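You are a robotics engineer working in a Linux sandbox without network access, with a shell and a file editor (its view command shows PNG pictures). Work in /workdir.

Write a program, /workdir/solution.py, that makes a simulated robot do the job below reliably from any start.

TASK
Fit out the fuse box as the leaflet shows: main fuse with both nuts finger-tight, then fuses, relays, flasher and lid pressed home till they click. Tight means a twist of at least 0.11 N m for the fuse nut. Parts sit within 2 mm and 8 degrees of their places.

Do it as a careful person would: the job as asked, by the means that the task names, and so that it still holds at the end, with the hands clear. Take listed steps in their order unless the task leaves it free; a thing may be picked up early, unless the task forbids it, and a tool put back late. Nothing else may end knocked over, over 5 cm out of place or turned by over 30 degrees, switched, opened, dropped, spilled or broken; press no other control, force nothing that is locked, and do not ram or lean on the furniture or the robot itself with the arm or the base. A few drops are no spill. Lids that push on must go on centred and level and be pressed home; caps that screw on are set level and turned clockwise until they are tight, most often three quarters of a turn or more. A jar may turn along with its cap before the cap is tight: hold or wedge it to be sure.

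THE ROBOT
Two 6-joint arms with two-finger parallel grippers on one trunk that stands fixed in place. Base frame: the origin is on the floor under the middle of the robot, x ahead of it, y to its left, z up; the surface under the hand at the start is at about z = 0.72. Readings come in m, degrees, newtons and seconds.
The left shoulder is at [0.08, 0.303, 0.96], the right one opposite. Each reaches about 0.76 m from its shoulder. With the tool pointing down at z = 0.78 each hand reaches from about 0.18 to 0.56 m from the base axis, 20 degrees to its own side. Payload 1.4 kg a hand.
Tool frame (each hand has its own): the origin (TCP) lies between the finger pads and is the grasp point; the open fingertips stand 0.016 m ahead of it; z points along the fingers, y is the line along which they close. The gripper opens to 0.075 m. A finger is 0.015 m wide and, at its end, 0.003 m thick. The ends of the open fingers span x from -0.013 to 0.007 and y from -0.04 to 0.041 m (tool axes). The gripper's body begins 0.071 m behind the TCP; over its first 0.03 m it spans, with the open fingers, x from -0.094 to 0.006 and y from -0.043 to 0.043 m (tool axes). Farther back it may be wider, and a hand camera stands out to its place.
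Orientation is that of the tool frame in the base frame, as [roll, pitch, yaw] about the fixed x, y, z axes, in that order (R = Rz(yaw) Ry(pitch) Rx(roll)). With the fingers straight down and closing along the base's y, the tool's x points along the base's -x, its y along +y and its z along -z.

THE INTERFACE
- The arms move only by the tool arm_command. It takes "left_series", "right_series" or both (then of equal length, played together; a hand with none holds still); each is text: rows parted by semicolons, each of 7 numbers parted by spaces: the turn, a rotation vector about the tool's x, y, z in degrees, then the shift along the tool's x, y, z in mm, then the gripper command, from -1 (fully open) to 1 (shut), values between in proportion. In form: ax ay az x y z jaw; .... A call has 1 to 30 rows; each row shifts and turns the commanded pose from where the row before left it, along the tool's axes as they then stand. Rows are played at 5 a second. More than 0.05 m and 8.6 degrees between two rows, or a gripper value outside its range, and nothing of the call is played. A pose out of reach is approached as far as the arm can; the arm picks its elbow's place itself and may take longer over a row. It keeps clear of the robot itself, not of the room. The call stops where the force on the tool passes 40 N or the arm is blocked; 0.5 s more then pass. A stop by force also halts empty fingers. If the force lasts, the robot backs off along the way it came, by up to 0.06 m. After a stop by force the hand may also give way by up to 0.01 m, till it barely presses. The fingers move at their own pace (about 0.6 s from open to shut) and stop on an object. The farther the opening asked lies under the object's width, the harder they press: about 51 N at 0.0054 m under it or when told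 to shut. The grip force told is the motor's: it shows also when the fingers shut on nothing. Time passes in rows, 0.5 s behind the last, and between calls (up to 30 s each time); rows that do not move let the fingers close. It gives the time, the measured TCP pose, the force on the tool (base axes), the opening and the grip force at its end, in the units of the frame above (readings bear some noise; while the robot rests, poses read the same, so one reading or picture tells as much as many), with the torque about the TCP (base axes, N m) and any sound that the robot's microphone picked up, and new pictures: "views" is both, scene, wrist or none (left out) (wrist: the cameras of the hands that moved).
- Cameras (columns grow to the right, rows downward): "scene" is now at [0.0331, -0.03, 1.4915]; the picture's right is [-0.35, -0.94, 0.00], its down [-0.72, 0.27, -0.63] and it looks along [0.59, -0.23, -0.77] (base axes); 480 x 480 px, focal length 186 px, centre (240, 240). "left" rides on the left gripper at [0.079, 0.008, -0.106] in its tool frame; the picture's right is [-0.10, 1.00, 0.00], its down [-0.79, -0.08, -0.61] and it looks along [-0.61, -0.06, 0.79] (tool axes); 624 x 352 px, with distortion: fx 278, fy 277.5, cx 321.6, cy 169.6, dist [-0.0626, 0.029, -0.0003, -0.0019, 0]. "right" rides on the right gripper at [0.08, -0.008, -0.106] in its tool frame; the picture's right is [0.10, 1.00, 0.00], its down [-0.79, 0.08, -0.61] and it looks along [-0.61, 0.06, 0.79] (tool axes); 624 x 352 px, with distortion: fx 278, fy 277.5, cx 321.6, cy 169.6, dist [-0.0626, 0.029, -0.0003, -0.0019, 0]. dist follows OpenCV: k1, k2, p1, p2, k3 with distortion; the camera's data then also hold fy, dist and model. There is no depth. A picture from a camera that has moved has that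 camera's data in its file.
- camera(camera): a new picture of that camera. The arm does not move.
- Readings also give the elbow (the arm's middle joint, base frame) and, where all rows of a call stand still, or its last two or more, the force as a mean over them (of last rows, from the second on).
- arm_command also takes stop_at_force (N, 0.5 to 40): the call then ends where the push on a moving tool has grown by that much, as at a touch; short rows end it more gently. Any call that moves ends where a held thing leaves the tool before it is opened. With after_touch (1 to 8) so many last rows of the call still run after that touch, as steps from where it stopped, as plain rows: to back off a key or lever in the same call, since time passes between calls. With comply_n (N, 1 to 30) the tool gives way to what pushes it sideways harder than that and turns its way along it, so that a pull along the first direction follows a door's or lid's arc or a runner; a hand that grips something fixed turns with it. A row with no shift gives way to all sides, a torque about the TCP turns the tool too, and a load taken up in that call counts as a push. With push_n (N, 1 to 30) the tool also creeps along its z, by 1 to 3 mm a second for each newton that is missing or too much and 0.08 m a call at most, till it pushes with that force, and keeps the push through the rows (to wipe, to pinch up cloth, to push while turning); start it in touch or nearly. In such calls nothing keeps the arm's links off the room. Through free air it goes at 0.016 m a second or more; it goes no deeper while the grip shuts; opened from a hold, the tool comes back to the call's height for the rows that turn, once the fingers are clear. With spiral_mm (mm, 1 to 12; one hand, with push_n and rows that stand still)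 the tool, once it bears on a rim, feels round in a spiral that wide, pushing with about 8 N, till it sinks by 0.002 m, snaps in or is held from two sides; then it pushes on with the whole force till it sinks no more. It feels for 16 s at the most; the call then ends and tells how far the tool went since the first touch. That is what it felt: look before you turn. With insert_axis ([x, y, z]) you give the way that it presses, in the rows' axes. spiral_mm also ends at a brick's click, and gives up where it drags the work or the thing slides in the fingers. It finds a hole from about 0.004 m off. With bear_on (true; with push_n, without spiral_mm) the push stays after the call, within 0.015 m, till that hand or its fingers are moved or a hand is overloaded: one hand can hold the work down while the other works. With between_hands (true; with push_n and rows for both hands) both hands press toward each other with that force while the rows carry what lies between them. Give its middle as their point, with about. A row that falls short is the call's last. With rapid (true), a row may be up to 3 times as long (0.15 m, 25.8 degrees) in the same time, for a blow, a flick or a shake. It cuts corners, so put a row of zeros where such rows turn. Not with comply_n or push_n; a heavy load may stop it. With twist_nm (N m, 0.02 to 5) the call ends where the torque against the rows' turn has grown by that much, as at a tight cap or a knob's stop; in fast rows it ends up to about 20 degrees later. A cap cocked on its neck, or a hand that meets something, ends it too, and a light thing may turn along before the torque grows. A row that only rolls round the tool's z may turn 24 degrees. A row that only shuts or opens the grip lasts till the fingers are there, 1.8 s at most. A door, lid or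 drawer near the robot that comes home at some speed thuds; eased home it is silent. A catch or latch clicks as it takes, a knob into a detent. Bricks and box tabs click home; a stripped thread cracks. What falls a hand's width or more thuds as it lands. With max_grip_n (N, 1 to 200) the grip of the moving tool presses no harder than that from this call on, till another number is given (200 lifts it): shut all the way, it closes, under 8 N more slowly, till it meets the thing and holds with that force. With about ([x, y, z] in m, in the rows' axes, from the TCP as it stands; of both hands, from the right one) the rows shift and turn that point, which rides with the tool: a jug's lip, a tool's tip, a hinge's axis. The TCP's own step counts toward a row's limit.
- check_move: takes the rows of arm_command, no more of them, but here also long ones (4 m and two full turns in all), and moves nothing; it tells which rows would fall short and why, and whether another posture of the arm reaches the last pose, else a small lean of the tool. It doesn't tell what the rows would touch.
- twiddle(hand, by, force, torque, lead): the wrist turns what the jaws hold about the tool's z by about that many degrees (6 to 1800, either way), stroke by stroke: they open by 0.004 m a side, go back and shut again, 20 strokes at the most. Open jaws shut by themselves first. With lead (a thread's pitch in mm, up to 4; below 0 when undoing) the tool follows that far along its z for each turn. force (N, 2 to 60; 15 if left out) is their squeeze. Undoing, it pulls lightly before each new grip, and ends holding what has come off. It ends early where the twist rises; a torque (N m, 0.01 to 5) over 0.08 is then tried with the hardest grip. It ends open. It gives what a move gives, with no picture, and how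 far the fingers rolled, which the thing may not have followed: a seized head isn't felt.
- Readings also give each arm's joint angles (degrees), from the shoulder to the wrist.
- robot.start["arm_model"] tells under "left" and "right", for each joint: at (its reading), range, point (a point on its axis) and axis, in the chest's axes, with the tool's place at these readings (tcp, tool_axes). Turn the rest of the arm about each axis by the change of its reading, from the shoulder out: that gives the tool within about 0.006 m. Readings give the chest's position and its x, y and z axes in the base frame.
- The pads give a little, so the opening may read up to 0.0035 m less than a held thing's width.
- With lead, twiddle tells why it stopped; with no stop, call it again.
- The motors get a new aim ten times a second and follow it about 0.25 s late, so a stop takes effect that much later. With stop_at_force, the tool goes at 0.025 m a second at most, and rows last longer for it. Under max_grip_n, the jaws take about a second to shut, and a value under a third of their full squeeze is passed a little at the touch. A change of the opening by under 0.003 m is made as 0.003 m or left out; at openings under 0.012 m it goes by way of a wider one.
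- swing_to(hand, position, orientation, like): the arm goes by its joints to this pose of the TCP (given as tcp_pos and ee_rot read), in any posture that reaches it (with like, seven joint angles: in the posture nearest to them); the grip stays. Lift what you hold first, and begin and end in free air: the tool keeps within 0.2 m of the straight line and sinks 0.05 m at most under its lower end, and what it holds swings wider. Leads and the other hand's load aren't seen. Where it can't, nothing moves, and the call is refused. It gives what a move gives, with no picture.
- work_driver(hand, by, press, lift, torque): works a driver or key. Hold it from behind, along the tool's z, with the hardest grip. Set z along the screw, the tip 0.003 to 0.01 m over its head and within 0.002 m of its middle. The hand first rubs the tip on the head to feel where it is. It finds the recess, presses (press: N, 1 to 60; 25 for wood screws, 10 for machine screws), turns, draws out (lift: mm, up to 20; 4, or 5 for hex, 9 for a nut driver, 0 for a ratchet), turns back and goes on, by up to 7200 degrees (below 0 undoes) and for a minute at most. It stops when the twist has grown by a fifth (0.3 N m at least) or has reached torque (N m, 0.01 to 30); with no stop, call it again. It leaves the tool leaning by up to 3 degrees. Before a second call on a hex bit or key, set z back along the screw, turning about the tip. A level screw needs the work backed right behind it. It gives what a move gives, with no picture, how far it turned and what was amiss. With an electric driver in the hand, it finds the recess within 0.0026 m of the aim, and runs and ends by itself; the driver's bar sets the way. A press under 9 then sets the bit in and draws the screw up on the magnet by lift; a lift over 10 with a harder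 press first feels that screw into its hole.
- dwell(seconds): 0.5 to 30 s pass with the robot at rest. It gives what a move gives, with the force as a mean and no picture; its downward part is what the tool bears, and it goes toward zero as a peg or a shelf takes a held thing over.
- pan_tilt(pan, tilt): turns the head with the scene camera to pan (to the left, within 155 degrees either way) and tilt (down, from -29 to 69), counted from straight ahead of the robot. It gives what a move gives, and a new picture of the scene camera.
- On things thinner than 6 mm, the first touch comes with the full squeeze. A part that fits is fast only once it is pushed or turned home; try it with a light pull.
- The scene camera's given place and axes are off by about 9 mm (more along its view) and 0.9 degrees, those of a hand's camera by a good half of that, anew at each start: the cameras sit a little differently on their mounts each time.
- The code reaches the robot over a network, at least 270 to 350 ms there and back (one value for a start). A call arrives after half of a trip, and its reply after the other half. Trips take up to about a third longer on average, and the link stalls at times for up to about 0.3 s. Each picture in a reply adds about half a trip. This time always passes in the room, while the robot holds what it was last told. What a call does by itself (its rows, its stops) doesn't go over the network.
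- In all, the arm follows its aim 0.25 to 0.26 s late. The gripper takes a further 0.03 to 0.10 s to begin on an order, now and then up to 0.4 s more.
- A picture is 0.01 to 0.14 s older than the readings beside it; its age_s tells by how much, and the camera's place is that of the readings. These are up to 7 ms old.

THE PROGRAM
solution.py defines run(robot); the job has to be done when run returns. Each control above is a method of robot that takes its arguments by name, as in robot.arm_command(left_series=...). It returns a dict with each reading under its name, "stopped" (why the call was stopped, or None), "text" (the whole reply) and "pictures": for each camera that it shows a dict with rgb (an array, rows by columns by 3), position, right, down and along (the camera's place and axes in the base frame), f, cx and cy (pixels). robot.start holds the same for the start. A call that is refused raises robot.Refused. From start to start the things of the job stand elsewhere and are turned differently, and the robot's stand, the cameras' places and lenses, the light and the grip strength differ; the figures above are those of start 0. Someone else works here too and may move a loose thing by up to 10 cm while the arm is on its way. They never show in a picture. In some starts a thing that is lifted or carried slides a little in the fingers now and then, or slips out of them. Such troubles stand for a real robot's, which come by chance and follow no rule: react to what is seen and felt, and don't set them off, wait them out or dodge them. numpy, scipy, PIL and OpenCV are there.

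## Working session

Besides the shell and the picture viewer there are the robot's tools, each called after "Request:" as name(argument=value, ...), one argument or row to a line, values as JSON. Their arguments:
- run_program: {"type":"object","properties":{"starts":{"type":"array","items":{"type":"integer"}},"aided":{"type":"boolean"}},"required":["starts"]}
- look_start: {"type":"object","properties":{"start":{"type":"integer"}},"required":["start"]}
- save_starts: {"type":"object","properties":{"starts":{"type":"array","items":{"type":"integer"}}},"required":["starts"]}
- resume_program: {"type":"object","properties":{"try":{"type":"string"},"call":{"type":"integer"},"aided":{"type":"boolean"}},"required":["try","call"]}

Start 0 reads:
time: 0.0
left_tcp_pos: [0.3144, 0.3476, 0.9509]
left_ee_rot: [179.4, -2.0, -179.2]
left_contact_force: [0.0, -0.8, 0.7]
left_moment: [0.01, -0.02, 0.02]
left_opening: 0.0749
left_gripper_force: 0.0
left_joint angles: [-8.7, 8.7, 0.0, 102.3, 71.0, 90.9, -7.9]
left_elbow: [0.1191, 0.3089, 1.2212]
right_tcp_pos: [0.3325, -0.35, 0.9514]
right_ee_rot: [-179.8, 0.9, -178.8]
right_contact_force: [-0.1, 0.4, 0.0]
right_moment: [0.01, 0.0, 0.0]
right_opening: 0.0749
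right_gripper_force: 0.1
right_joint angles: [-8.7, 10.0, 0.0, 100.0, 69.0, 90.1, -10.0]
right_elbow: [0.1252, -0.3099, 1.2198]
chest position: [-0.0001, -0.0001, 0.9599]
chest axes: [[1.0, -0.0004, 0.0], [0.0004, 1.0, 0.0], [0.0, 0.0, 1.0]]
head pan, tilt: [-20.7, 50.6]
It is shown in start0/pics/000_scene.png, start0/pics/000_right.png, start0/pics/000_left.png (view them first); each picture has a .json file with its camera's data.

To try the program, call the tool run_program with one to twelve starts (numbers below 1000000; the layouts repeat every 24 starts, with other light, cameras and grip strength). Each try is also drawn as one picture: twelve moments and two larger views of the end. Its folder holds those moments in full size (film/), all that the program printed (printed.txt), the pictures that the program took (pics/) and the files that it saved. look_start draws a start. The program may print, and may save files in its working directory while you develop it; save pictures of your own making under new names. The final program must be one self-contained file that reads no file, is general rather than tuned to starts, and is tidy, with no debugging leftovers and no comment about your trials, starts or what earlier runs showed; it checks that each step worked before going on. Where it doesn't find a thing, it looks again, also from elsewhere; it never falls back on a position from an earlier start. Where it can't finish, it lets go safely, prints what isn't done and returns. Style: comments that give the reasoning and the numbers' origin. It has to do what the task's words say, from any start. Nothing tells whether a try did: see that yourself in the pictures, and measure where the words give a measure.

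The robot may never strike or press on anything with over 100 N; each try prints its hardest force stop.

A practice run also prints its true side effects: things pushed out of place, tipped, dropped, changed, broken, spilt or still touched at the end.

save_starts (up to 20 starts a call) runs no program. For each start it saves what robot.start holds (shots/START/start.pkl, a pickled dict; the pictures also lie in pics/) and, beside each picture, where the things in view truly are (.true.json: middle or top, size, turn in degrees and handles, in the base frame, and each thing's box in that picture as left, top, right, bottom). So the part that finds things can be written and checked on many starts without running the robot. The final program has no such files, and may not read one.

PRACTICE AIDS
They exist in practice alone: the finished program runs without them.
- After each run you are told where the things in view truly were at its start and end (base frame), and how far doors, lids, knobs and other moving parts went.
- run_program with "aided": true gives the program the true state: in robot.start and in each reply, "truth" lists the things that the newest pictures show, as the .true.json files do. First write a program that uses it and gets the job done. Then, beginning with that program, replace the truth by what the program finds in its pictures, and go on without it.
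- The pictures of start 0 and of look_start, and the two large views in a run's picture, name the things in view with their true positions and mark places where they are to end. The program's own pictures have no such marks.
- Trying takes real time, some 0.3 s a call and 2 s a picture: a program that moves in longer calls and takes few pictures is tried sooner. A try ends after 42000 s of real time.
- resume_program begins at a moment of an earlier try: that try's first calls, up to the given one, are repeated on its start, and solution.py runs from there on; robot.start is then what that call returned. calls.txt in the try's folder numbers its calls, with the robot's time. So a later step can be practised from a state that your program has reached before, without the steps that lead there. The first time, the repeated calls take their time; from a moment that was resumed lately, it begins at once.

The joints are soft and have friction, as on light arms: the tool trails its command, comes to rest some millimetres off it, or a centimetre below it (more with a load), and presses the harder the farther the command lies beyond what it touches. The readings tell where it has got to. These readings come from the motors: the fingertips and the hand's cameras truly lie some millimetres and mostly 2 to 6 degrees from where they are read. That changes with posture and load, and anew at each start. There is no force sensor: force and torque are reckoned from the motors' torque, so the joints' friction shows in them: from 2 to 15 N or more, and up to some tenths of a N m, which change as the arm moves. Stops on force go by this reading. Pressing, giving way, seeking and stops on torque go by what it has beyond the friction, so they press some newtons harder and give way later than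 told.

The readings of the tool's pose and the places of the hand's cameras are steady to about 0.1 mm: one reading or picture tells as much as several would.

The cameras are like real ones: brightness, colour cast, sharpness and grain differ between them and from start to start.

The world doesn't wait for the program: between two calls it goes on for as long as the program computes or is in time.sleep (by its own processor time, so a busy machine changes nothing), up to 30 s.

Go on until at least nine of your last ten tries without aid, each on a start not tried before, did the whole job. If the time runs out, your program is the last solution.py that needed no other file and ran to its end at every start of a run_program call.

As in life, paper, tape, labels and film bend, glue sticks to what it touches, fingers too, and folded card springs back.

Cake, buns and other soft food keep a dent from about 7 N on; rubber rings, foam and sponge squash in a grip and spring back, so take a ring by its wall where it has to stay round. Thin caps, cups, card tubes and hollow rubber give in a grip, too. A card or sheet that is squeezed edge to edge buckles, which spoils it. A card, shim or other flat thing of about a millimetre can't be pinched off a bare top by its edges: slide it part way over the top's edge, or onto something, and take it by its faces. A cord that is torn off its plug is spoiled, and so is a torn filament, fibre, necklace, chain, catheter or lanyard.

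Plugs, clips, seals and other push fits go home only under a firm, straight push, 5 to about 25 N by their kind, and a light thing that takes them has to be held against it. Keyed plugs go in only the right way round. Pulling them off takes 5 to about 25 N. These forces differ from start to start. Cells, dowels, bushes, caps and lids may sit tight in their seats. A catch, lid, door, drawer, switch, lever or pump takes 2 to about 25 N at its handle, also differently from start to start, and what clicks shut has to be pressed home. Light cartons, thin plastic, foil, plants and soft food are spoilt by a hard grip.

```bash
cd /workdir; ls -laR . | head -50; for f in start0/pics/*.json; do echo $f; cat $f; echo; done; nproc; free -g; python3 -V
```

```text
.:
total 16
drwxr-xr-x  4 agent agent 4096 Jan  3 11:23 .
drwxr-xr-x 22 root  root  4096 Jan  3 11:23 ..
drwxr-xr-x  2 agent agent 4096 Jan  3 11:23 pics
drwxr-xr-x  3 agent agent 4096 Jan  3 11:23 start0

./pics:
total 8
drwxr-xr-x 2 agent agent 4096 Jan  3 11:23 .
drwxr-xr-x 4 agent agent 4096 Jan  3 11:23 ..

./start0:
total 12
drwxr-xr-x 3 agent agent 4096 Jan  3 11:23 .
drwxr-xr-x 4 agent agent 4096 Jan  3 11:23 ..
drwxr-xr-x 2 agent agent 4096 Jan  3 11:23 pics

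./start0/pics:
total 980
drwxr-xr-x 2 agent agent   4096 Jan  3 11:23 .
drwxr-xr-x 3 agent agent   4096 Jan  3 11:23 ..
-rw-r--r-- 1 agent agent    276 Jan  1  1970 000_left.json
-rw-r--r-- 1 agent agent 300258 Jan  1  1970 000_left.png
-rw-r--r-- 1 agent agent    278 Jan  1  1970 000_right.json
-rw-r--r-- 1 agent agent 338320 Jan  1  1970 000_right.png
-rw-r--r-- 1 agent agent    196 Jan  1  1970 000_scene.json
-rw-r--r-- 1 agent agent 339100 Jan  1  1970 000_scene.png
start0/pics/000_left.json
{"position": [0.238, 0.3528, 1.0592], "right": [0.0818, 0.9966, 0.0079], "down": [0.8088, -0.0711, 0.5837], "along": [0.5823, -0.0414, -0.812], "f": 278.0, "cx": 321.6, "cy": 169.6, "fy": 277.5, "dist": [-0.0626, 0.029, -0.0003, -0.0019, 0], "model": "radial", "age_s": 0.049}
start0/pics/000_right.json
{"position": [0.2516, -0.3587, 1.0567], "right": [-0.1197, 0.9928, -0.0052], "down": [0.7747, 0.0967, 0.6249], "along": [0.621, 0.0708, -0.7807], "f": 278.0, "cx": 321.6, "cy": 169.6, "fy": 277.5, "dist": [-0.0626, 0.029, -0.0003, -0.0019, 0], "model": "radial", "age_s": 0.033}
start0/pics/000_scene.json
{"position": [0.0331, -0.03, 1.4915], "right": [-0.3546, -0.935, 0.0], "down": [-0.7225, 0.274, -0.6348], "along": [0.5935, -0.2251, -0.7727], "f": 185.8, "cx": 240.0, "cy": 240.0, "age_s": 0.033}
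2
               total        used        free      shared  buff/cache   available
Mem:               3           0           3           0           0           3
Swap:              0           0           0
Python 3.13.15
```

View /workdir/start0/pics/000_scene.png

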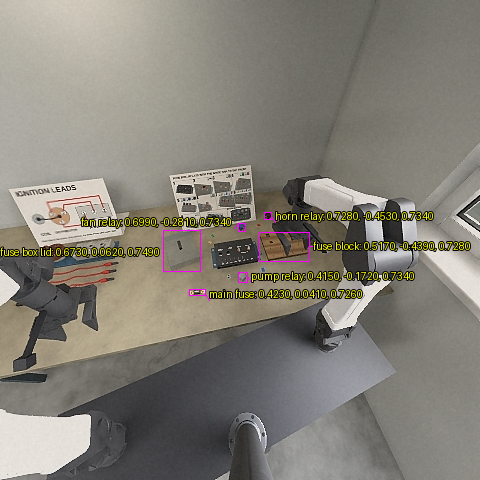

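View /workdir/start0/pics/000_right.png

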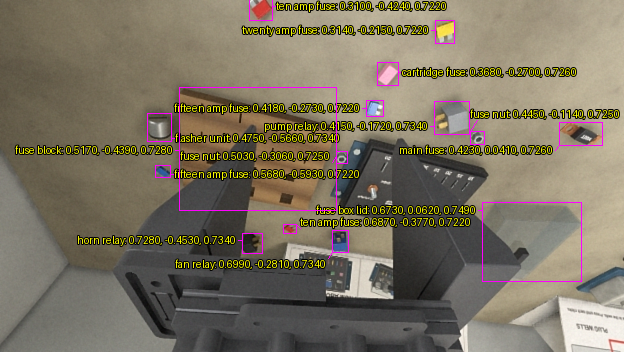

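View /workdir/start0/pics/000_left.png

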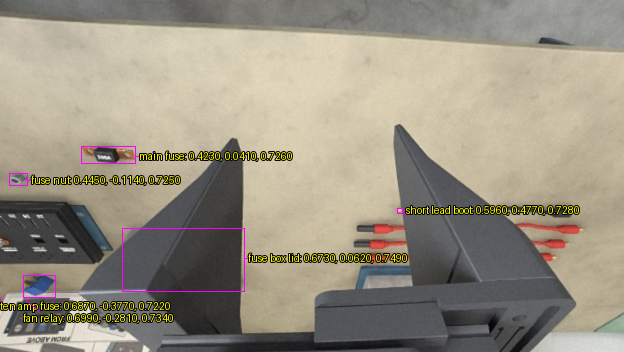

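Request:
save_starts(
  starts=[0,1,2,3,4,5,6,7,8,9,10,11,12,13,14,15,16,17,18,19],
)

```text
shots/0: start.pkl, pics/000_scene.true.json, pics/000_right.true.json, pics/000_left.true.json
shots/1: start.pkl, pics/000_scene.true.json, pics/000_right.true.json, pics/000_left.true.json
shots/2: start.pkl, pics/000_scene.true.json, pics/000_right.true.json, pics/000_left.true.json
shots/3: start.pkl, pics/000_scene.true.json, pics/000_right.true.json, pics/000_left.true.json
shots/4: start.pkl, pics/000_scene.true.json, pics/000_right.true.json, pics/000_left.true.json
shots/5: start.pkl, pics/000_scene.true.json, pics/000_right.true.json, pics/000_left.true.json
shots/6: start.pkl, pics/000_scene.true.json, pics/000_right.true.json, pics/000_left.true.json
shots/7: start.pkl, pics/000_scene.true.json, pics/000_right.true.json, pics/000_left.true.json
shots/8: start.pkl, pics/000_scene.true.json, pics/000_right.true.json, pics/000_left.true.json
shots/9: start.pkl, pics/000_scene.true.json, pics/000_right.true.json, pics/000_left.true.json
shots/10: start.pkl, pics/000_scene.true.json, pics/000_right.true.json, pics/000_left.true.json
shots/11: start.pkl, pics/000_scene.true.json, pics/000_right.true.json, pics/000_left.true.json
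shots/12: start.pkl, pics/000_scene.true.json, pics/000_right.true.json, pics/000_left.true.json
shots/13: start.pkl, pics/000_scene.true.json, pics/000_right.true.json, pics/000_left.true.json
shots/14: start.pkl, pics/000_scene.true.json, pics/000_right.true.json, pics/000_left.true.json
shots/15: start.pkl, pics/000_scene.true.json, pics/000_right.true.json, pics/000_left.true.json
shots/16: start.pkl, pics/000_scene.true.json, pics/000_right.true.json, pics/000_left.true.json
shots/17: start.pkl, pics/000_scene.true.json, pics/000_right.true.json, pics/000_left.true.json
shots/18: start.pkl, pics/000_scene.true.json, pics/000_right.true.json, pics/000_left.true.json
shots/19: start.pkl, pics/000_scene.true.json, pics/000_right.true.json, pics/000_left.true.json
```

Request:
look_start(
  start=1,
)

```text
time: 0.0
left_tcp_pos: [0.3261, 0.2258, 0.9508]
left_ee_rot: [-179.9, 0.7, 179.6]
left_contact_force: [0.5, 0.4, 0.1]
left_moment: [0.01, -0.01, 0.0]
left_opening: 0.0749
left_gripper_force: 0.1
left_joint angles: [13.6, 9.9, 0.0, 100.3, 69.1, 90.1, 13.2]
left_elbow: [0.124, 0.285, 1.22]
right_tcp_pos: [0.2974, -0.4035, 0.9494]
right_ee_rot: [179.5, -1.1, 179.1]
right_contact_force: [-0.1, -0.4, -0.1]
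right_moment: [0.0, 0.0, 0.01]
right_opening: 0.0749
right_gripper_force: 0.1
right_joint angles: [-20.4, 7.6, 0.0, 103.6, 69.9, 89.9, -19.5]
right_elbow: [0.1119, -0.3189, 1.222]
chest position: [-0.0, -0.0, 0.96]
chest axes: [[1.0, 0.0005, 0.0], [-0.0005, 1.0, 0.0], [0.0, 0.0, 1.0]]
head pan, tilt: [6.3, 66.3]
pictures: runs/002_start1/pics/000_scene.png, runs/002_start1/pics/000_right.png, runs/002_start1/pics/000_left.png
```

```bash
cd /workdir; ls -R shots/0 runs; cat shots/0/pics/000_scene.true.json; echo; cat shots/0/pics/000_right.true.json; echo; cat shots/0/pics/000_left.true.json; python3 -c "
import pickle
d=pickle.load(open('shots/0/start.pkl','rb'))
for k,v in d.items():
    if k=='pictures':
        for c,p in v.items(): print(c,{a:(b if a!='rgb' else b.shape) for a,b in p.items()})
    else: print(k,':',v)
"; pip list 2>/dev/null
```

```text
runs:
002_start1

runs/002_start1:
pics

runs/002_start1/pics:
000_left.json
000_left.png
000_right.json
000_right.png
000_scene.json
000_scene.png

shots/0:
pics
start.pkl

shots/0/pics:
000_left.json
000_left.png
000_left.true.json
000_right.json
000_right.png
000_right.true.json
000_scene.json
000_scene.png
000_scene.true.json
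{"time_s": 0.0, "things": [{"name": "main fuse", "centre": [0.423, 0.041, 0.726], "size": [0.068, 0.018, 0.012], "yaw": 75.0, "tilt": 0, "foot_top_z": [0.72, 0.732], "box": [189, 289, 205, 295]}, {"name": "ten amp fuse", "centre": [0.687, -0.377, 0.722], "size": [0.005, 0.019, 0.019], "yaw": -41.0, "tilt": 90, "foot_top_z": [0.72, 0.725]}, {"name": "fifteen amp fuse", "centre": [0.418, -0.273, 0.722], "size": [0.005, 0.019, 0.019], "yaw": -97.0, "tilt": 90, "foot_top_z": [0.72, 0.725]}, {"name": "ten amp fuse", "centre": [0.31, -0.424, 0.722], "size": [0.005, 0.019, 0.019], "yaw": 39.0, "tilt": 90, "foot_top_z": [0.72, 0.725]}, {"name": "fifteen amp fuse", "centre": [0.568, -0.593, 0.722], "size": [0.005, 0.019, 0.019], "yaw": 131.0, "tilt": 90, "foot_top_z": [0.72, 0.725]}, {"name": "twenty amp fuse", "centre": [0.314, -0.215, 0.722], "size": [0.005, 0.019, 0.019], "yaw": -153.0, "tilt": 90, "foot_top_z": [0.72, 0.725]}, {"name": "horn relay", "centre": [0.728, -0.453, 0.734], "size": [0.028, 0.028, 0.036], "yaw": 116.0, "tilt": 90, "foot_top_z": [0.72, 0.748], "box": [264, 212, 271, 219]}, {"name": "fan relay", "centre": [0.699, -0.281, 0.734], "size": [0.028, 0.028, 0.036], "yaw": -164.0, "tilt": 90, "foot_top_z": [0.72, 0.748], "box": [238, 223, 245, 231]}, {"name": "pump relay", "centre": [0.415, -0.172, 0.734], "size": [0.028, 0.028, 0.036], "yaw": -63.0, "tilt": 90, "foot_top_z": [0.72, 0.748], "box": [238, 272, 247, 282]}, {"name": "flasher unit", "centre": [0.475, -0.566, 0.734], "size": [0.028, 0.028, 0.037], "yaw": -99.0, "tilt": 91, "foot_top_z": [0.715, 0.753]}, {"name": "cartridge fuse", "centre": [0.368, -0.27, 0.726], "size": [0.014, 0.012, 0.022], "yaw": 63.0, "tilt": 90, "foot_top_z": [0.72, 0.732]}, {"name": "fuse nut", "centre": [0.445, -0.114, 0.725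], "size": [0.015, 0.013, 0.01], "yaw": -123.0, "tilt": 0, "foot_top_z": [0.72, 0.73]}, {"name": "fuse nut", "centre": [0.503, -0.306, 0.725], "size": [0.015, 0.013, 0.01], "yaw": -139.0, "tilt": 0, "foot_top_z": [0.72, 0.73]}, {"name": "fuse box lid", "centre": [0.673, 0.062, 0.749], "size": [0.197, 0.142, 0.059], "yaw": -178.0, "tilt": 0, "foot_top_z": [0.72, 0.779], "box": [163, 230, 200, 271]}, {"name": "fuse block", "centre": [0.517, -0.439, 0.728], "size": [0.208, 0.168, 0.016], "yaw": -100.0, "tilt": 0, "foot_top_z": [0.72, 0.736], "box": [259, 232, 309, 261]}, {"name": "short lead boot", "centre": [0.596, 0.477, 0.728], "size": [0.017, 0.017, 0.049], "yaw": 170.0, "tilt": 90, "foot_top_z": [0.718, 0.738]}]}
{"time_s": 0.0, "things": [{"name": "main fuse", "centre": [0.423, 0.041, 0.726], "size": [0.068, 0.018, 0.012], "yaw": 75.0, "tilt": 0, "foot_top_z": [0.72, 0.732], "box": [559, 122, 602, 145]}, {"name": "ten amp fuse", "centre": [0.687, -0.377, 0.722], "size": [0.005, 0.019, 0.019], "yaw": -41.0, "tilt": 90, "foot_top_z": [0.72, 0.725], "box": [283, 224, 296, 233]}, {"name": "fifteen amp fuse", "centre": [0.418, -0.273, 0.722], "size": [0.005, 0.019, 0.019], "yaw": -97.0, "tilt": 90, "foot_top_z": [0.72, 0.725], "box": [366, 100, 383, 116]}, {"name": "ten amp fuse", "centre": [0.31, -0.424, 0.722], "size": [0.005, 0.019, 0.019], "yaw": 39.0, "tilt": 90, "foot_top_z": [0.72, 0.725], "box": [249, -6, 272, 20]}, {"name": "fifteen amp fuse", "centre": [0.568, -0.593, 0.722], "size": [0.005, 0.019, 0.019], "yaw": 131.0, "tilt": 90, "foot_top_z": [0.72, 0.725], "box": [155, 165, 170, 177]}, {"name": "twenty amp fuse", "centre": [0.314, -0.215, 0.722], "size": [0.005, 0.019, 0.019], "yaw": -153.0, "tilt": 90, "foot_top_z": [0.72, 0.725], "box": [435, 20, 454, 43]},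 {"name": "horn relay", "centre": [0.728, -0.453, 0.734], "size": [0.028, 0.028, 0.036], "yaw": 116.0, "tilt": 90, "foot_top_z": [0.72, 0.748], "box": [242, 233, 262, 253]}, {"name": "fan relay", "centre": [0.699, -0.281, 0.734], "size": [0.028, 0.028, 0.036], "yaw": -164.0, "tilt": 90, "foot_top_z": [0.72, 0.748], "box": [332, 230, 348, 252]}, {"name": "pump relay", "centre": [0.415, -0.172, 0.734], "size": [0.028, 0.028, 0.036], "yaw": -63.0, "tilt": 90, "foot_top_z": [0.72, 0.748], "box": [434, 101, 469, 134]}, {"name": "flasher unit", "centre": [0.475, -0.566, 0.734], "size": [0.028, 0.028, 0.037], "yaw": -99.0, "tilt": 91, "foot_top_z": [0.715, 0.753], "box": [147, 113, 171, 141]}, {"name": "cartridge fuse", "centre": [0.368, -0.27, 0.726], "size": [0.014, 0.012, 0.022], "yaw": 63.0, "tilt": 90, "foot_top_z": [0.72, 0.732], "box": [377, 62, 398, 85]}, {"name": "fuse nut", "centre": [0.445, -0.114, 0.725], "size": [0.015, 0.013, 0.01], "yaw": -123.0, "tilt": 0, "foot_top_z": [0.72, 0.73], "box": [470, 131, 484, 144]}, {"name": "fuse nut", "centre": [0.503, -0.306, 0.725], "size": [0.015, 0.013, 0.01], "yaw": -139.0, "tilt": 0, "foot_top_z": [0.72, 0.73], "box": [336, 151, 347, 163]}, {"name": "fuse box lid", "centre": [0.673, 0.062, 0.749], "size": [0.197, 0.142, 0.059], "yaw": -178.0, "tilt": 0, "foot_top_z": [0.72, 0.779], "box": [482, 202, 581, 281]}, {"name": "fuse block", "centre": [0.517, -0.439, 0.728], "size": [0.208, 0.168, 0.016], "yaw": -100.0, "tilt": 0, "foot_top_z": [0.72, 0.736], "box": [179, 87, 336, 210]}, {"name": "short lead boot", "centre": [0.596, 0.477, 0.728], "size": [0.017, 0.017, 0.049], "yaw": 170.0, "tilt": 90, "foot_top_z": [0.718, 0.738]}]}
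{"time_s": 0.0, "things": [{"name": "main fuse", "centre": [0.423, 0.041, 0.726], "size": [0.068, 0.018, 0.012], "yaw": 75.0, "tilt": 0, "foot_top_z": [0.72, 0.732], "box": [81, 146, 135, 163]}, {"name": "ten amp fuse", "centre": [0.687, -0.377, 0.722], "size": [0.005, 0.019, 0.019], "yaw": -41.0, "tilt": 90, "foot_top_z": [0.72, 0.725], "box": [-15, 277, -2, 286]}, {"name": "fifteen amp fuse", "centre": [0.418, -0.273, 0.722], "size": [0.005, 0.019, 0.019], "yaw": -97.0, "tilt": 90, "foot_top_z": [0.72, 0.725]}, {"name": "ten amp fuse", "centre": [0.31, -0.424, 0.722], "size": [0.005, 0.019, 0.019], "yaw": 39.0, "tilt": 90, "foot_top_z": [0.72, 0.725]}, {"name": "fifteen amp fuse", "centre": [0.568, -0.593, 0.722], "size": [0.005, 0.019, 0.019], "yaw": 131.0, "tilt": 90, "foot_top_z": [0.72, 0.725]}, {"name": "twenty amp fuse", "centre": [0.314, -0.215, 0.722], "size": [0.005, 0.019, 0.019], "yaw": -153.0, "tilt": 90, "foot_top_z": [0.72, 0.725]}, {"name": "horn relay", "centre": [0.728, -0.453, 0.734], "size": [0.028, 0.028, 0.036], "yaw": 116.0, "tilt": 90, "foot_top_z": [0.72, 0.748]}, {"name": "fan relay", "centre": [0.699, -0.281, 0.734], "size": [0.028, 0.028, 0.036], "yaw": -164.0, "tilt": 90, "foot_top_z": [0.72, 0.748], "box": [23, 275, 55, 297]}, {"name": "pump relay", "centre": [0.415, -0.172, 0.734], "size": [0.028, 0.028, 0.036], "yaw": -63.0, "tilt": 90, "foot_top_z": [0.72, 0.748]}, {"name": "flasher unit", "centre": [0.475, -0.566, 0.734], "size": [0.028, 0.028, 0.037], "yaw": -99.0, "tilt": 91, "foot_top_z": [0.715, 0.753]}, {"name": "cartridge fuse", "centre": [0.368, -0.27, 0.726], "size": [0.014, 0.012, 0.022], "yaw": 63.0, "tilt": 90, "foot_top_z": [0.72, 0.732]}, {"name": "fuse nut", "centre": [0.445, -0.114, 0.725], "size": [0.015, 0.013, 0.01], "yaw":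 -123.0, "tilt": 0, "foot_top_z": [0.72, 0.73], "box": [9, 173, 27, 185]}, {"name": "fuse nut", "centre": [0.503, -0.306, 0.725], "size": [0.015, 0.013, 0.01], "yaw": -139.0, "tilt": 0, "foot_top_z": [0.72, 0.73]}, {"name": "fuse box lid", "centre": [0.673, 0.062, 0.749], "size": [0.197, 0.142, 0.059], "yaw": -178.0, "tilt": 0, "foot_top_z": [0.72, 0.779], "box": [122, 228, 244, 291]}, {"name": "fuse block", "centre": [0.517, -0.439, 0.728], "size": [0.208, 0.168, 0.016], "yaw": -100.0, "tilt": 0, "foot_top_z": [0.72, 0.736]}, {"name": "short lead boot", "centre": [0.596, 0.477, 0.728], "size": [0.017, 0.017, 0.049], "yaw": 170.0, "tilt": 90, "foot_top_z": [0.718, 0.738], "box": [397, 208, 402, 213]}]}stopped : None
text : time: 0.0
left_tcp_pos: [0.3144, 0.3476, 0.9509]
left_ee_rot: [179.4, -2.0, -179.2]
left_contact_force: [0.0, -0.8, 0.7]
left_moment: [0.01, -0.02, 0.02]
left_opening: 0.0749
left_gripper_force: 0.0
left_joint angles: [-8.7, 8.7, 0.0, 102.3, 71.0, 90.9, -7.9]
left_elbow: [0.1191, 0.3089, 1.2212]
right_tcp_pos: [0.3325, -0.35, 0.9514]
right_ee_rot: [-179.8, 0.9, -178.8]
right_contact_force: [-0.1, 0.4, 0.0]
right_moment: [0.01, 0.0, 0.0]
right_opening: 0.0749
right_gripper_force: 0.1
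right_joint angles: [-8.7, 10.0, 0.0, 100.0, 69.0, 90.1, -10.0]
right_elbow: [0.1252, -0.3099, 1.2198]
chest position: [-0.0001, -0.0001, 0.9599]
chest axes: [[1.0, -0.0004, 0.0], [0.0004, 1.0, 0.0], [0.0, 0.0, 1.0]]
head pan, tilt: [-20.7, 50.6]
time : 0.0
left_tcp_pos : [0.3144, 0.3476, 0.9509]
left_ee_rot : [179.4, -2.0, -179.2]
left_contact_force : [0.0, -0.8, 0.7]
left_moment : [0.01, -0.02, 0.02]
left_opening : 0.0749
left_gripper_force : 0.0
left_joint angles : [-8.7, 8.7, 0.0, 102.3, 71.0, 90.9, -7.9]
left_elbow : [0.1191, 0.3089, 1.2212]
right_tcp_pos : [0.3325, -0.35, 0.9514]
right_ee_rot : [-179.8, 0.9, -178.8]
right_contact_force : [-0.1, 0.4, 0.0]
right_moment : [0.01, 0.0, 0.0]
right_opening : 0.0749
right_gripper_force : 0.1
right_joint angles : [-8.7, 10.0, 0.0, 100.0, 69.0, 90.1, -10.0]
right_elbow : [0.1252, -0.3099, 1.2198]
chest position : [-0.0001, -0.0001, 0.9599]
chest axes : [[1.0, -0.0004, 0.0], [0.0004, 1.0, 0.0], [0.0, 0.0, 1.0]]
head pan, tilt : [-20.7, 50.6]
scene {'position': array([ 0.0331, -0.03  ,  1.4915]), 'right': array([-0.3546, -0.935 ,  0.    ]), 'down': array([-0.7225,  0.274 , -0.6348]), 'along': array([ 0.5935, -0.2251, -0.7727]), 'f': 185.8, 'cx': 240.0, 'cy': 240.0, 'age_s': 0.033, 'rgb': (480, 480, 3)}
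right {'position': array([ 0.2516, -0.3587,  1.0567]), 'right': array([-0.1197,  0.9928, -0.0052]), 'down': array([0.7747, 0.0967, 0.6249]), 'along': array([ 0.621 ,  0.0708, -0.7807]), 'f': 278.0, 'cx': 321.6, 'cy': 169.6, 'fy': 277.5, 'dist': array([-0.0626,  0.029 , -0.0003, -0.0019,  0.    ]), 'model': 'radial', 'age_s': 0.033, 'rgb': (352, 624, 3)}
left {'position': array([0.238 , 0.3528, 1.0592]), 'right': array([0.0818, 0.9966, 0.0079]), 'down': array([ 0.8088, -0.0711,  0.5837]), 'along': array([ 0.5823, -0.0414, -0.812 ]), 'f': 278.0, 'cx': 321.6, 'cy': 169.6, 'fy': 277.5, 'dist': array([-0.0626,  0.029 , -0.0003, -0.0019,  0.    ]), 'model': 'radial', 'age_s': 0.049, 'rgb': (352, 624, 3)}
arm_model : {'left': {'at': [-8.72, 8.7, 0.0, 102.26, 70.98, 90.89, -7.85], 'range': [[-148.0, 173.0], [-88.0, 118.0], [0.0, 0.0], [2.0, 175.0], [-88.0, 88.0], [2.0, 178.0], [-118.0, 118.0]], 'point': [[0.06, 0.3, -0.0409], [0.0798, 0.303, 0.0], [0.0798, 0.303, 0.0], [0.1193, 0.3091, 0.261], [0.3666, 0.347, 0.2293], [0.4032, 0.3527, 0.154], [0.3629, 0.347, 0.1201]], 'axis': [[0.0, 0.0, -1.0], [-0.1517, 0.9884, 0.0], [0.0, 0.0, 0.0], [-0.1517, 0.9884, 0.0], [-0.1517, 0.9884, 0.0], [0.9879, 0.1516, -0.0339], [0.0359, -0.0103, 0.9993]], 'slides': [False, False, False, False, False, False, False], 'tcp': [0.3142, 0.3477, -0.0092], 'tool_axes': [[-0.9992, -0.0151, 0.0358], [-0.0148, 0.9998, 0.0108], [-0.0359, 0.0103, -0.9993]]}, 'right': {'at': [-8.74, 10.0, 0.0, 100.05, 69.04, 90.08, -9.98], 'range': [[-148.0, 173.0], [-88.0, 118.0], [0.0, 0.0], [2.0, 175.0], [-88.0, 88.0], [2.0, 178.0], [-118.0, 118.0]], 'point': [[0.06, -0.3, -0.0409], [0.0798, -0.303, 0.0], [0.0798, -0.303, 0.0], [0.1251, -0.31, 0.26], [0.3729, -0.3481, 0.2324], [0.4131, -0.3543, 0.159], [0.3746, -0.3484, 0.1231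]], 'axis': [[0.0, 0.0, 1.0], [0.152, 0.9884, 0.0], [0.0, 0.0, 0.0], [0.152, 0.9884, 0.0], [0.152, 0.9884, 0.0], [-0.9883, 0.152, -0.016], [0.0156, -0.0038, -0.9999]], 'slides': [False, False, False, False, False, False, False], 'tcp': [0.3327, -0.3499, -0.0086], 'tool_axes': [[-0.9996, -0.0216, -0.0155], [-0.0216, 0.9998, -0.0041], [0.0156, -0.0038, -0.9999]]}}
```

View /workdir/runs/002_start1/pics/000_scene.png

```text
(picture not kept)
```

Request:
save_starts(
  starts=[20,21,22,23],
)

```text
shots/20: start.pkl, pics/000_scene.true.json, pics/000_right.true.json, pics/000_left.true.json
shots/21: start.pkl, pics/000_scene.true.json, pics/000_right.true.json, pics/000_left.true.json
shots/22: start.pkl, pics/000_scene.true.json, pics/000_right.true.json, pics/000_left.true.json
shots/23: start.pkl, pics/000_scene.true.json, pics/000_right.true.json, pics/000_left.true.json
```

```bash
cd /workdir; python3 -c "import matplotlib; print(matplotlib.__version__)"; python3 -c "import cv2, scipy, numpy, PIL; print(cv2.__version__, scipy.__version__, numpy.__version__, PIL.__version__)"; python3 -c "import torch"; python3 -c "import sklearn"; python3 -c "import mujoco"; which gcc g++ cc clang; 
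mkdir -p tools; cat > tools/layouts.py <<'E'
import json,pickle,numpy as np,cv2
tiles=[]
for s in range(24):
    d=pickle.load(open(f'shots/{s}/start.pkl','rb'))
    th={}
    for c in ('scene','left','right'):
        for t in json.load(open(f'shots/{s}/pics/000_{c}.true.json'))['things']:
            th[(t['name'],tuple(t['centre']))]=t
    print(s,len(th),d['head pan, tilt'],d['left_tcp_pos'],d['right_tcp_pos'])
    im=np.full((330,480,3),255,np.uint8)
    P=lambda x,y:(int(240-y*330),int(320-x*330))
    for sy in(.303,-.303):
        cv2.circle(im,P(.08,sy),4,(0,0,0),-1);cv2.circle(im,P(.06,sy),int(.6*330),(200,200,200),1)
    for (n,c),t in th.items():
        col={'ten':(0,0,255),'fif':(255,150,0),'twe':(0,200,200),'hor':(0,0,0),'fan':(255,0,0),'pum':(128,128,128),'fla':(0,160,0),'car':(200,100,255),'mai':(0,100,200)}.get(n[:3],(100,0,100))
        if 'lid' in n or 'block' in n or n=='fuse box':
            a=np.radians(t['yaw']);R=np.array([[np.cos(a),-np.sin(a)],[np.sin(a),np.cos(a)]])
            q=[np.array(c[:2])+R@(np.array(k)*t['size'][:2]/2) for k in((1,1),(1,-1),(-1,-1),(-1,1))]
            cv2.polylines(im,[np.array([P(*k) for k in q])],True,(120,120,120) if 'lid' in n else (0,100,180),1)
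        else: cv2.circle(im,P(*c[:2]),4,col,-1)
    cv2.putText(im,str(s),(5,20),0,.7,(0,0,0),2);cv2.rectangle(im,(0,0),(479,329),(0,0,0))
    tiles.append(im)
cv2.imwrite('pics/layouts.png',np.vstack([np.hstack(tiles[i*4:i*4+4]) for i in range(6)]))
t=[cv2.imread(f'shots/{s}/pics/000_scene.png') for s in range(24)]
cv2.imwrite('pics/scenes0.png',np.vstack([np.hstack(t[i*4:i*4+4]) for i in range(3)]))
cv2.imwrite('pics/scenes1.png',np.vstack([np.hstack(t[i*4:i*4+4]) for i in range(3,6)]))
E
python3 tools/layouts.py
```

```text
4.12.0 1.16.1 2.3.5 12.3.0
0 16 [-20.7, 50.6] [0.3144, 0.3476, 0.9509] [0.3325, -0.35, 0.9514]
1 16 [6.3, 66.3] [0.3261, 0.2258, 0.9508] [0.2974, -0.4035, 0.9494]
2 16 [-2.7, 61.3] [0.3093, 0.1335, 0.9766] [0.3045, -0.1345, 0.9519]
3 16 [-4.7, 61.3] [0.2726, 0.0295, 0.9532] [0.3062, -0.253, 1.0226]
4 16 [0.5, 62.3] [0.3325, 0.2163, 0.9773] [0.3129, -0.1157, 0.9514]
5 16 [1.2, 59.8] [0.3222, 0.0972, 0.952] [0.3332, -0.2133, 0.9514]
6 16 [15.3, 62.9] [0.2761, 0.285, 1.0124] [0.3019, -0.3869, 0.9452]
7 16 [-10.3, 60.9] [0.2633, 0.0764, 0.9835] [0.3787, -0.1781, 0.9519]
8 16 [-11.5, 63.2] [0.2659, 0.052, 0.9543] [0.3083, -0.2487, 1.0183]
9 16 [14.0, 59.5] [0.2902, 0.1648, 1.0037] [0.319, -0.0871, 0.9523]
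10 16 [-11.1, 60.1] [0.3057, 0.1385, 0.9856] [0.2988, -0.1456, 0.9714]
11 16 [10.5, 57.9] [0.3188, 0.2379, 1.02] [0.2804, -0.4323, 0.9882]
12 16 [-6.1, 55.2] [0.2699, 0.4499, 0.9942] [0.3491, -0.186, 0.951]
13 16 [-19.7, 59.5] [0.2719, 0.0165, 0.9529] [0.3107, -0.3098, 0.9514]
14 16 [-7.2, 60.0] [0.2727, 0.0395, 0.952] [0.3663, -0.2578, 0.9519]
15 16 [-18.4, 66.5] [0.3076, 0.3685, 0.9508] [0.2548, -0.2982, 0.9493]
16 16 [-20.1, 57.9] [0.2744, 0.0024, 0.9542] [0.2347, -0.3139, 0.9871]
17 16 [-6.4, 62.8] [0.3241, 0.0986, 0.973] [0.2965, -0.1499, 0.9967]
18 16 [32.4, 65.7] [0.3491, 0.1823, 0.9523] [0.3195, -0.0909, 0.9513]
19 16 [2.6, 59.8] [0.3224, 0.1006, 0.9512] [0.3195, -0.233, 0.9508]
20 16 [-13.1, 56.8] [0.2666, 0.0419, 0.9543] [0.3398, -0.2039, 0.9512]
21 16 [-15.9, 62.0] [0.271, -0.0273, 0.9553] [0.2602, -0.2978, 1.0088]
22 16 [-13.6, 63.2] [0.2718, -0.0087, 0.9551] [0.3089, -0.3284, 0.9509]
23 16 [-9.1, 61.0] [0.2634, 0.0592, 1.0054] [0.3333, -0.2132, 0.9512]Traceback (most recent call last):
  File "<string>", line 1, in <module>
    import matplotlib; print(matplotlib.__version__)
    ^^^^^^^^^^^^^^^^^
ModuleNotFoundError: No module named 'matplotlib'
Traceback (most recent call last):
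  File "<string>", line 1, in <module>
    import torch
ModuleNotFoundError: No module named 'torch'
Traceback (most recent call last):
  File "<string>", line 1, in <module>
    import sklearn
ModuleNotFoundError: No module named 'sklearn'
which: no gcc in (/usr/local/sbin:/usr/local/bin:/usr/sbin:/usr/bin:/sbin:/bin)
which: no g++ in (/usr/local/sbin:/usr/local/bin:/usr/sbin:/usr/bin:/sbin:/bin)
which: no cc in (/usr/local/sbin:/usr/local/bin:/usr/sbin:/usr/bin:/sbin:/bin)
which: no clang in (/usr/local/sbin:/usr/local/bin:/usr/sbin:/usr/bin:/sbin:/bin)
```

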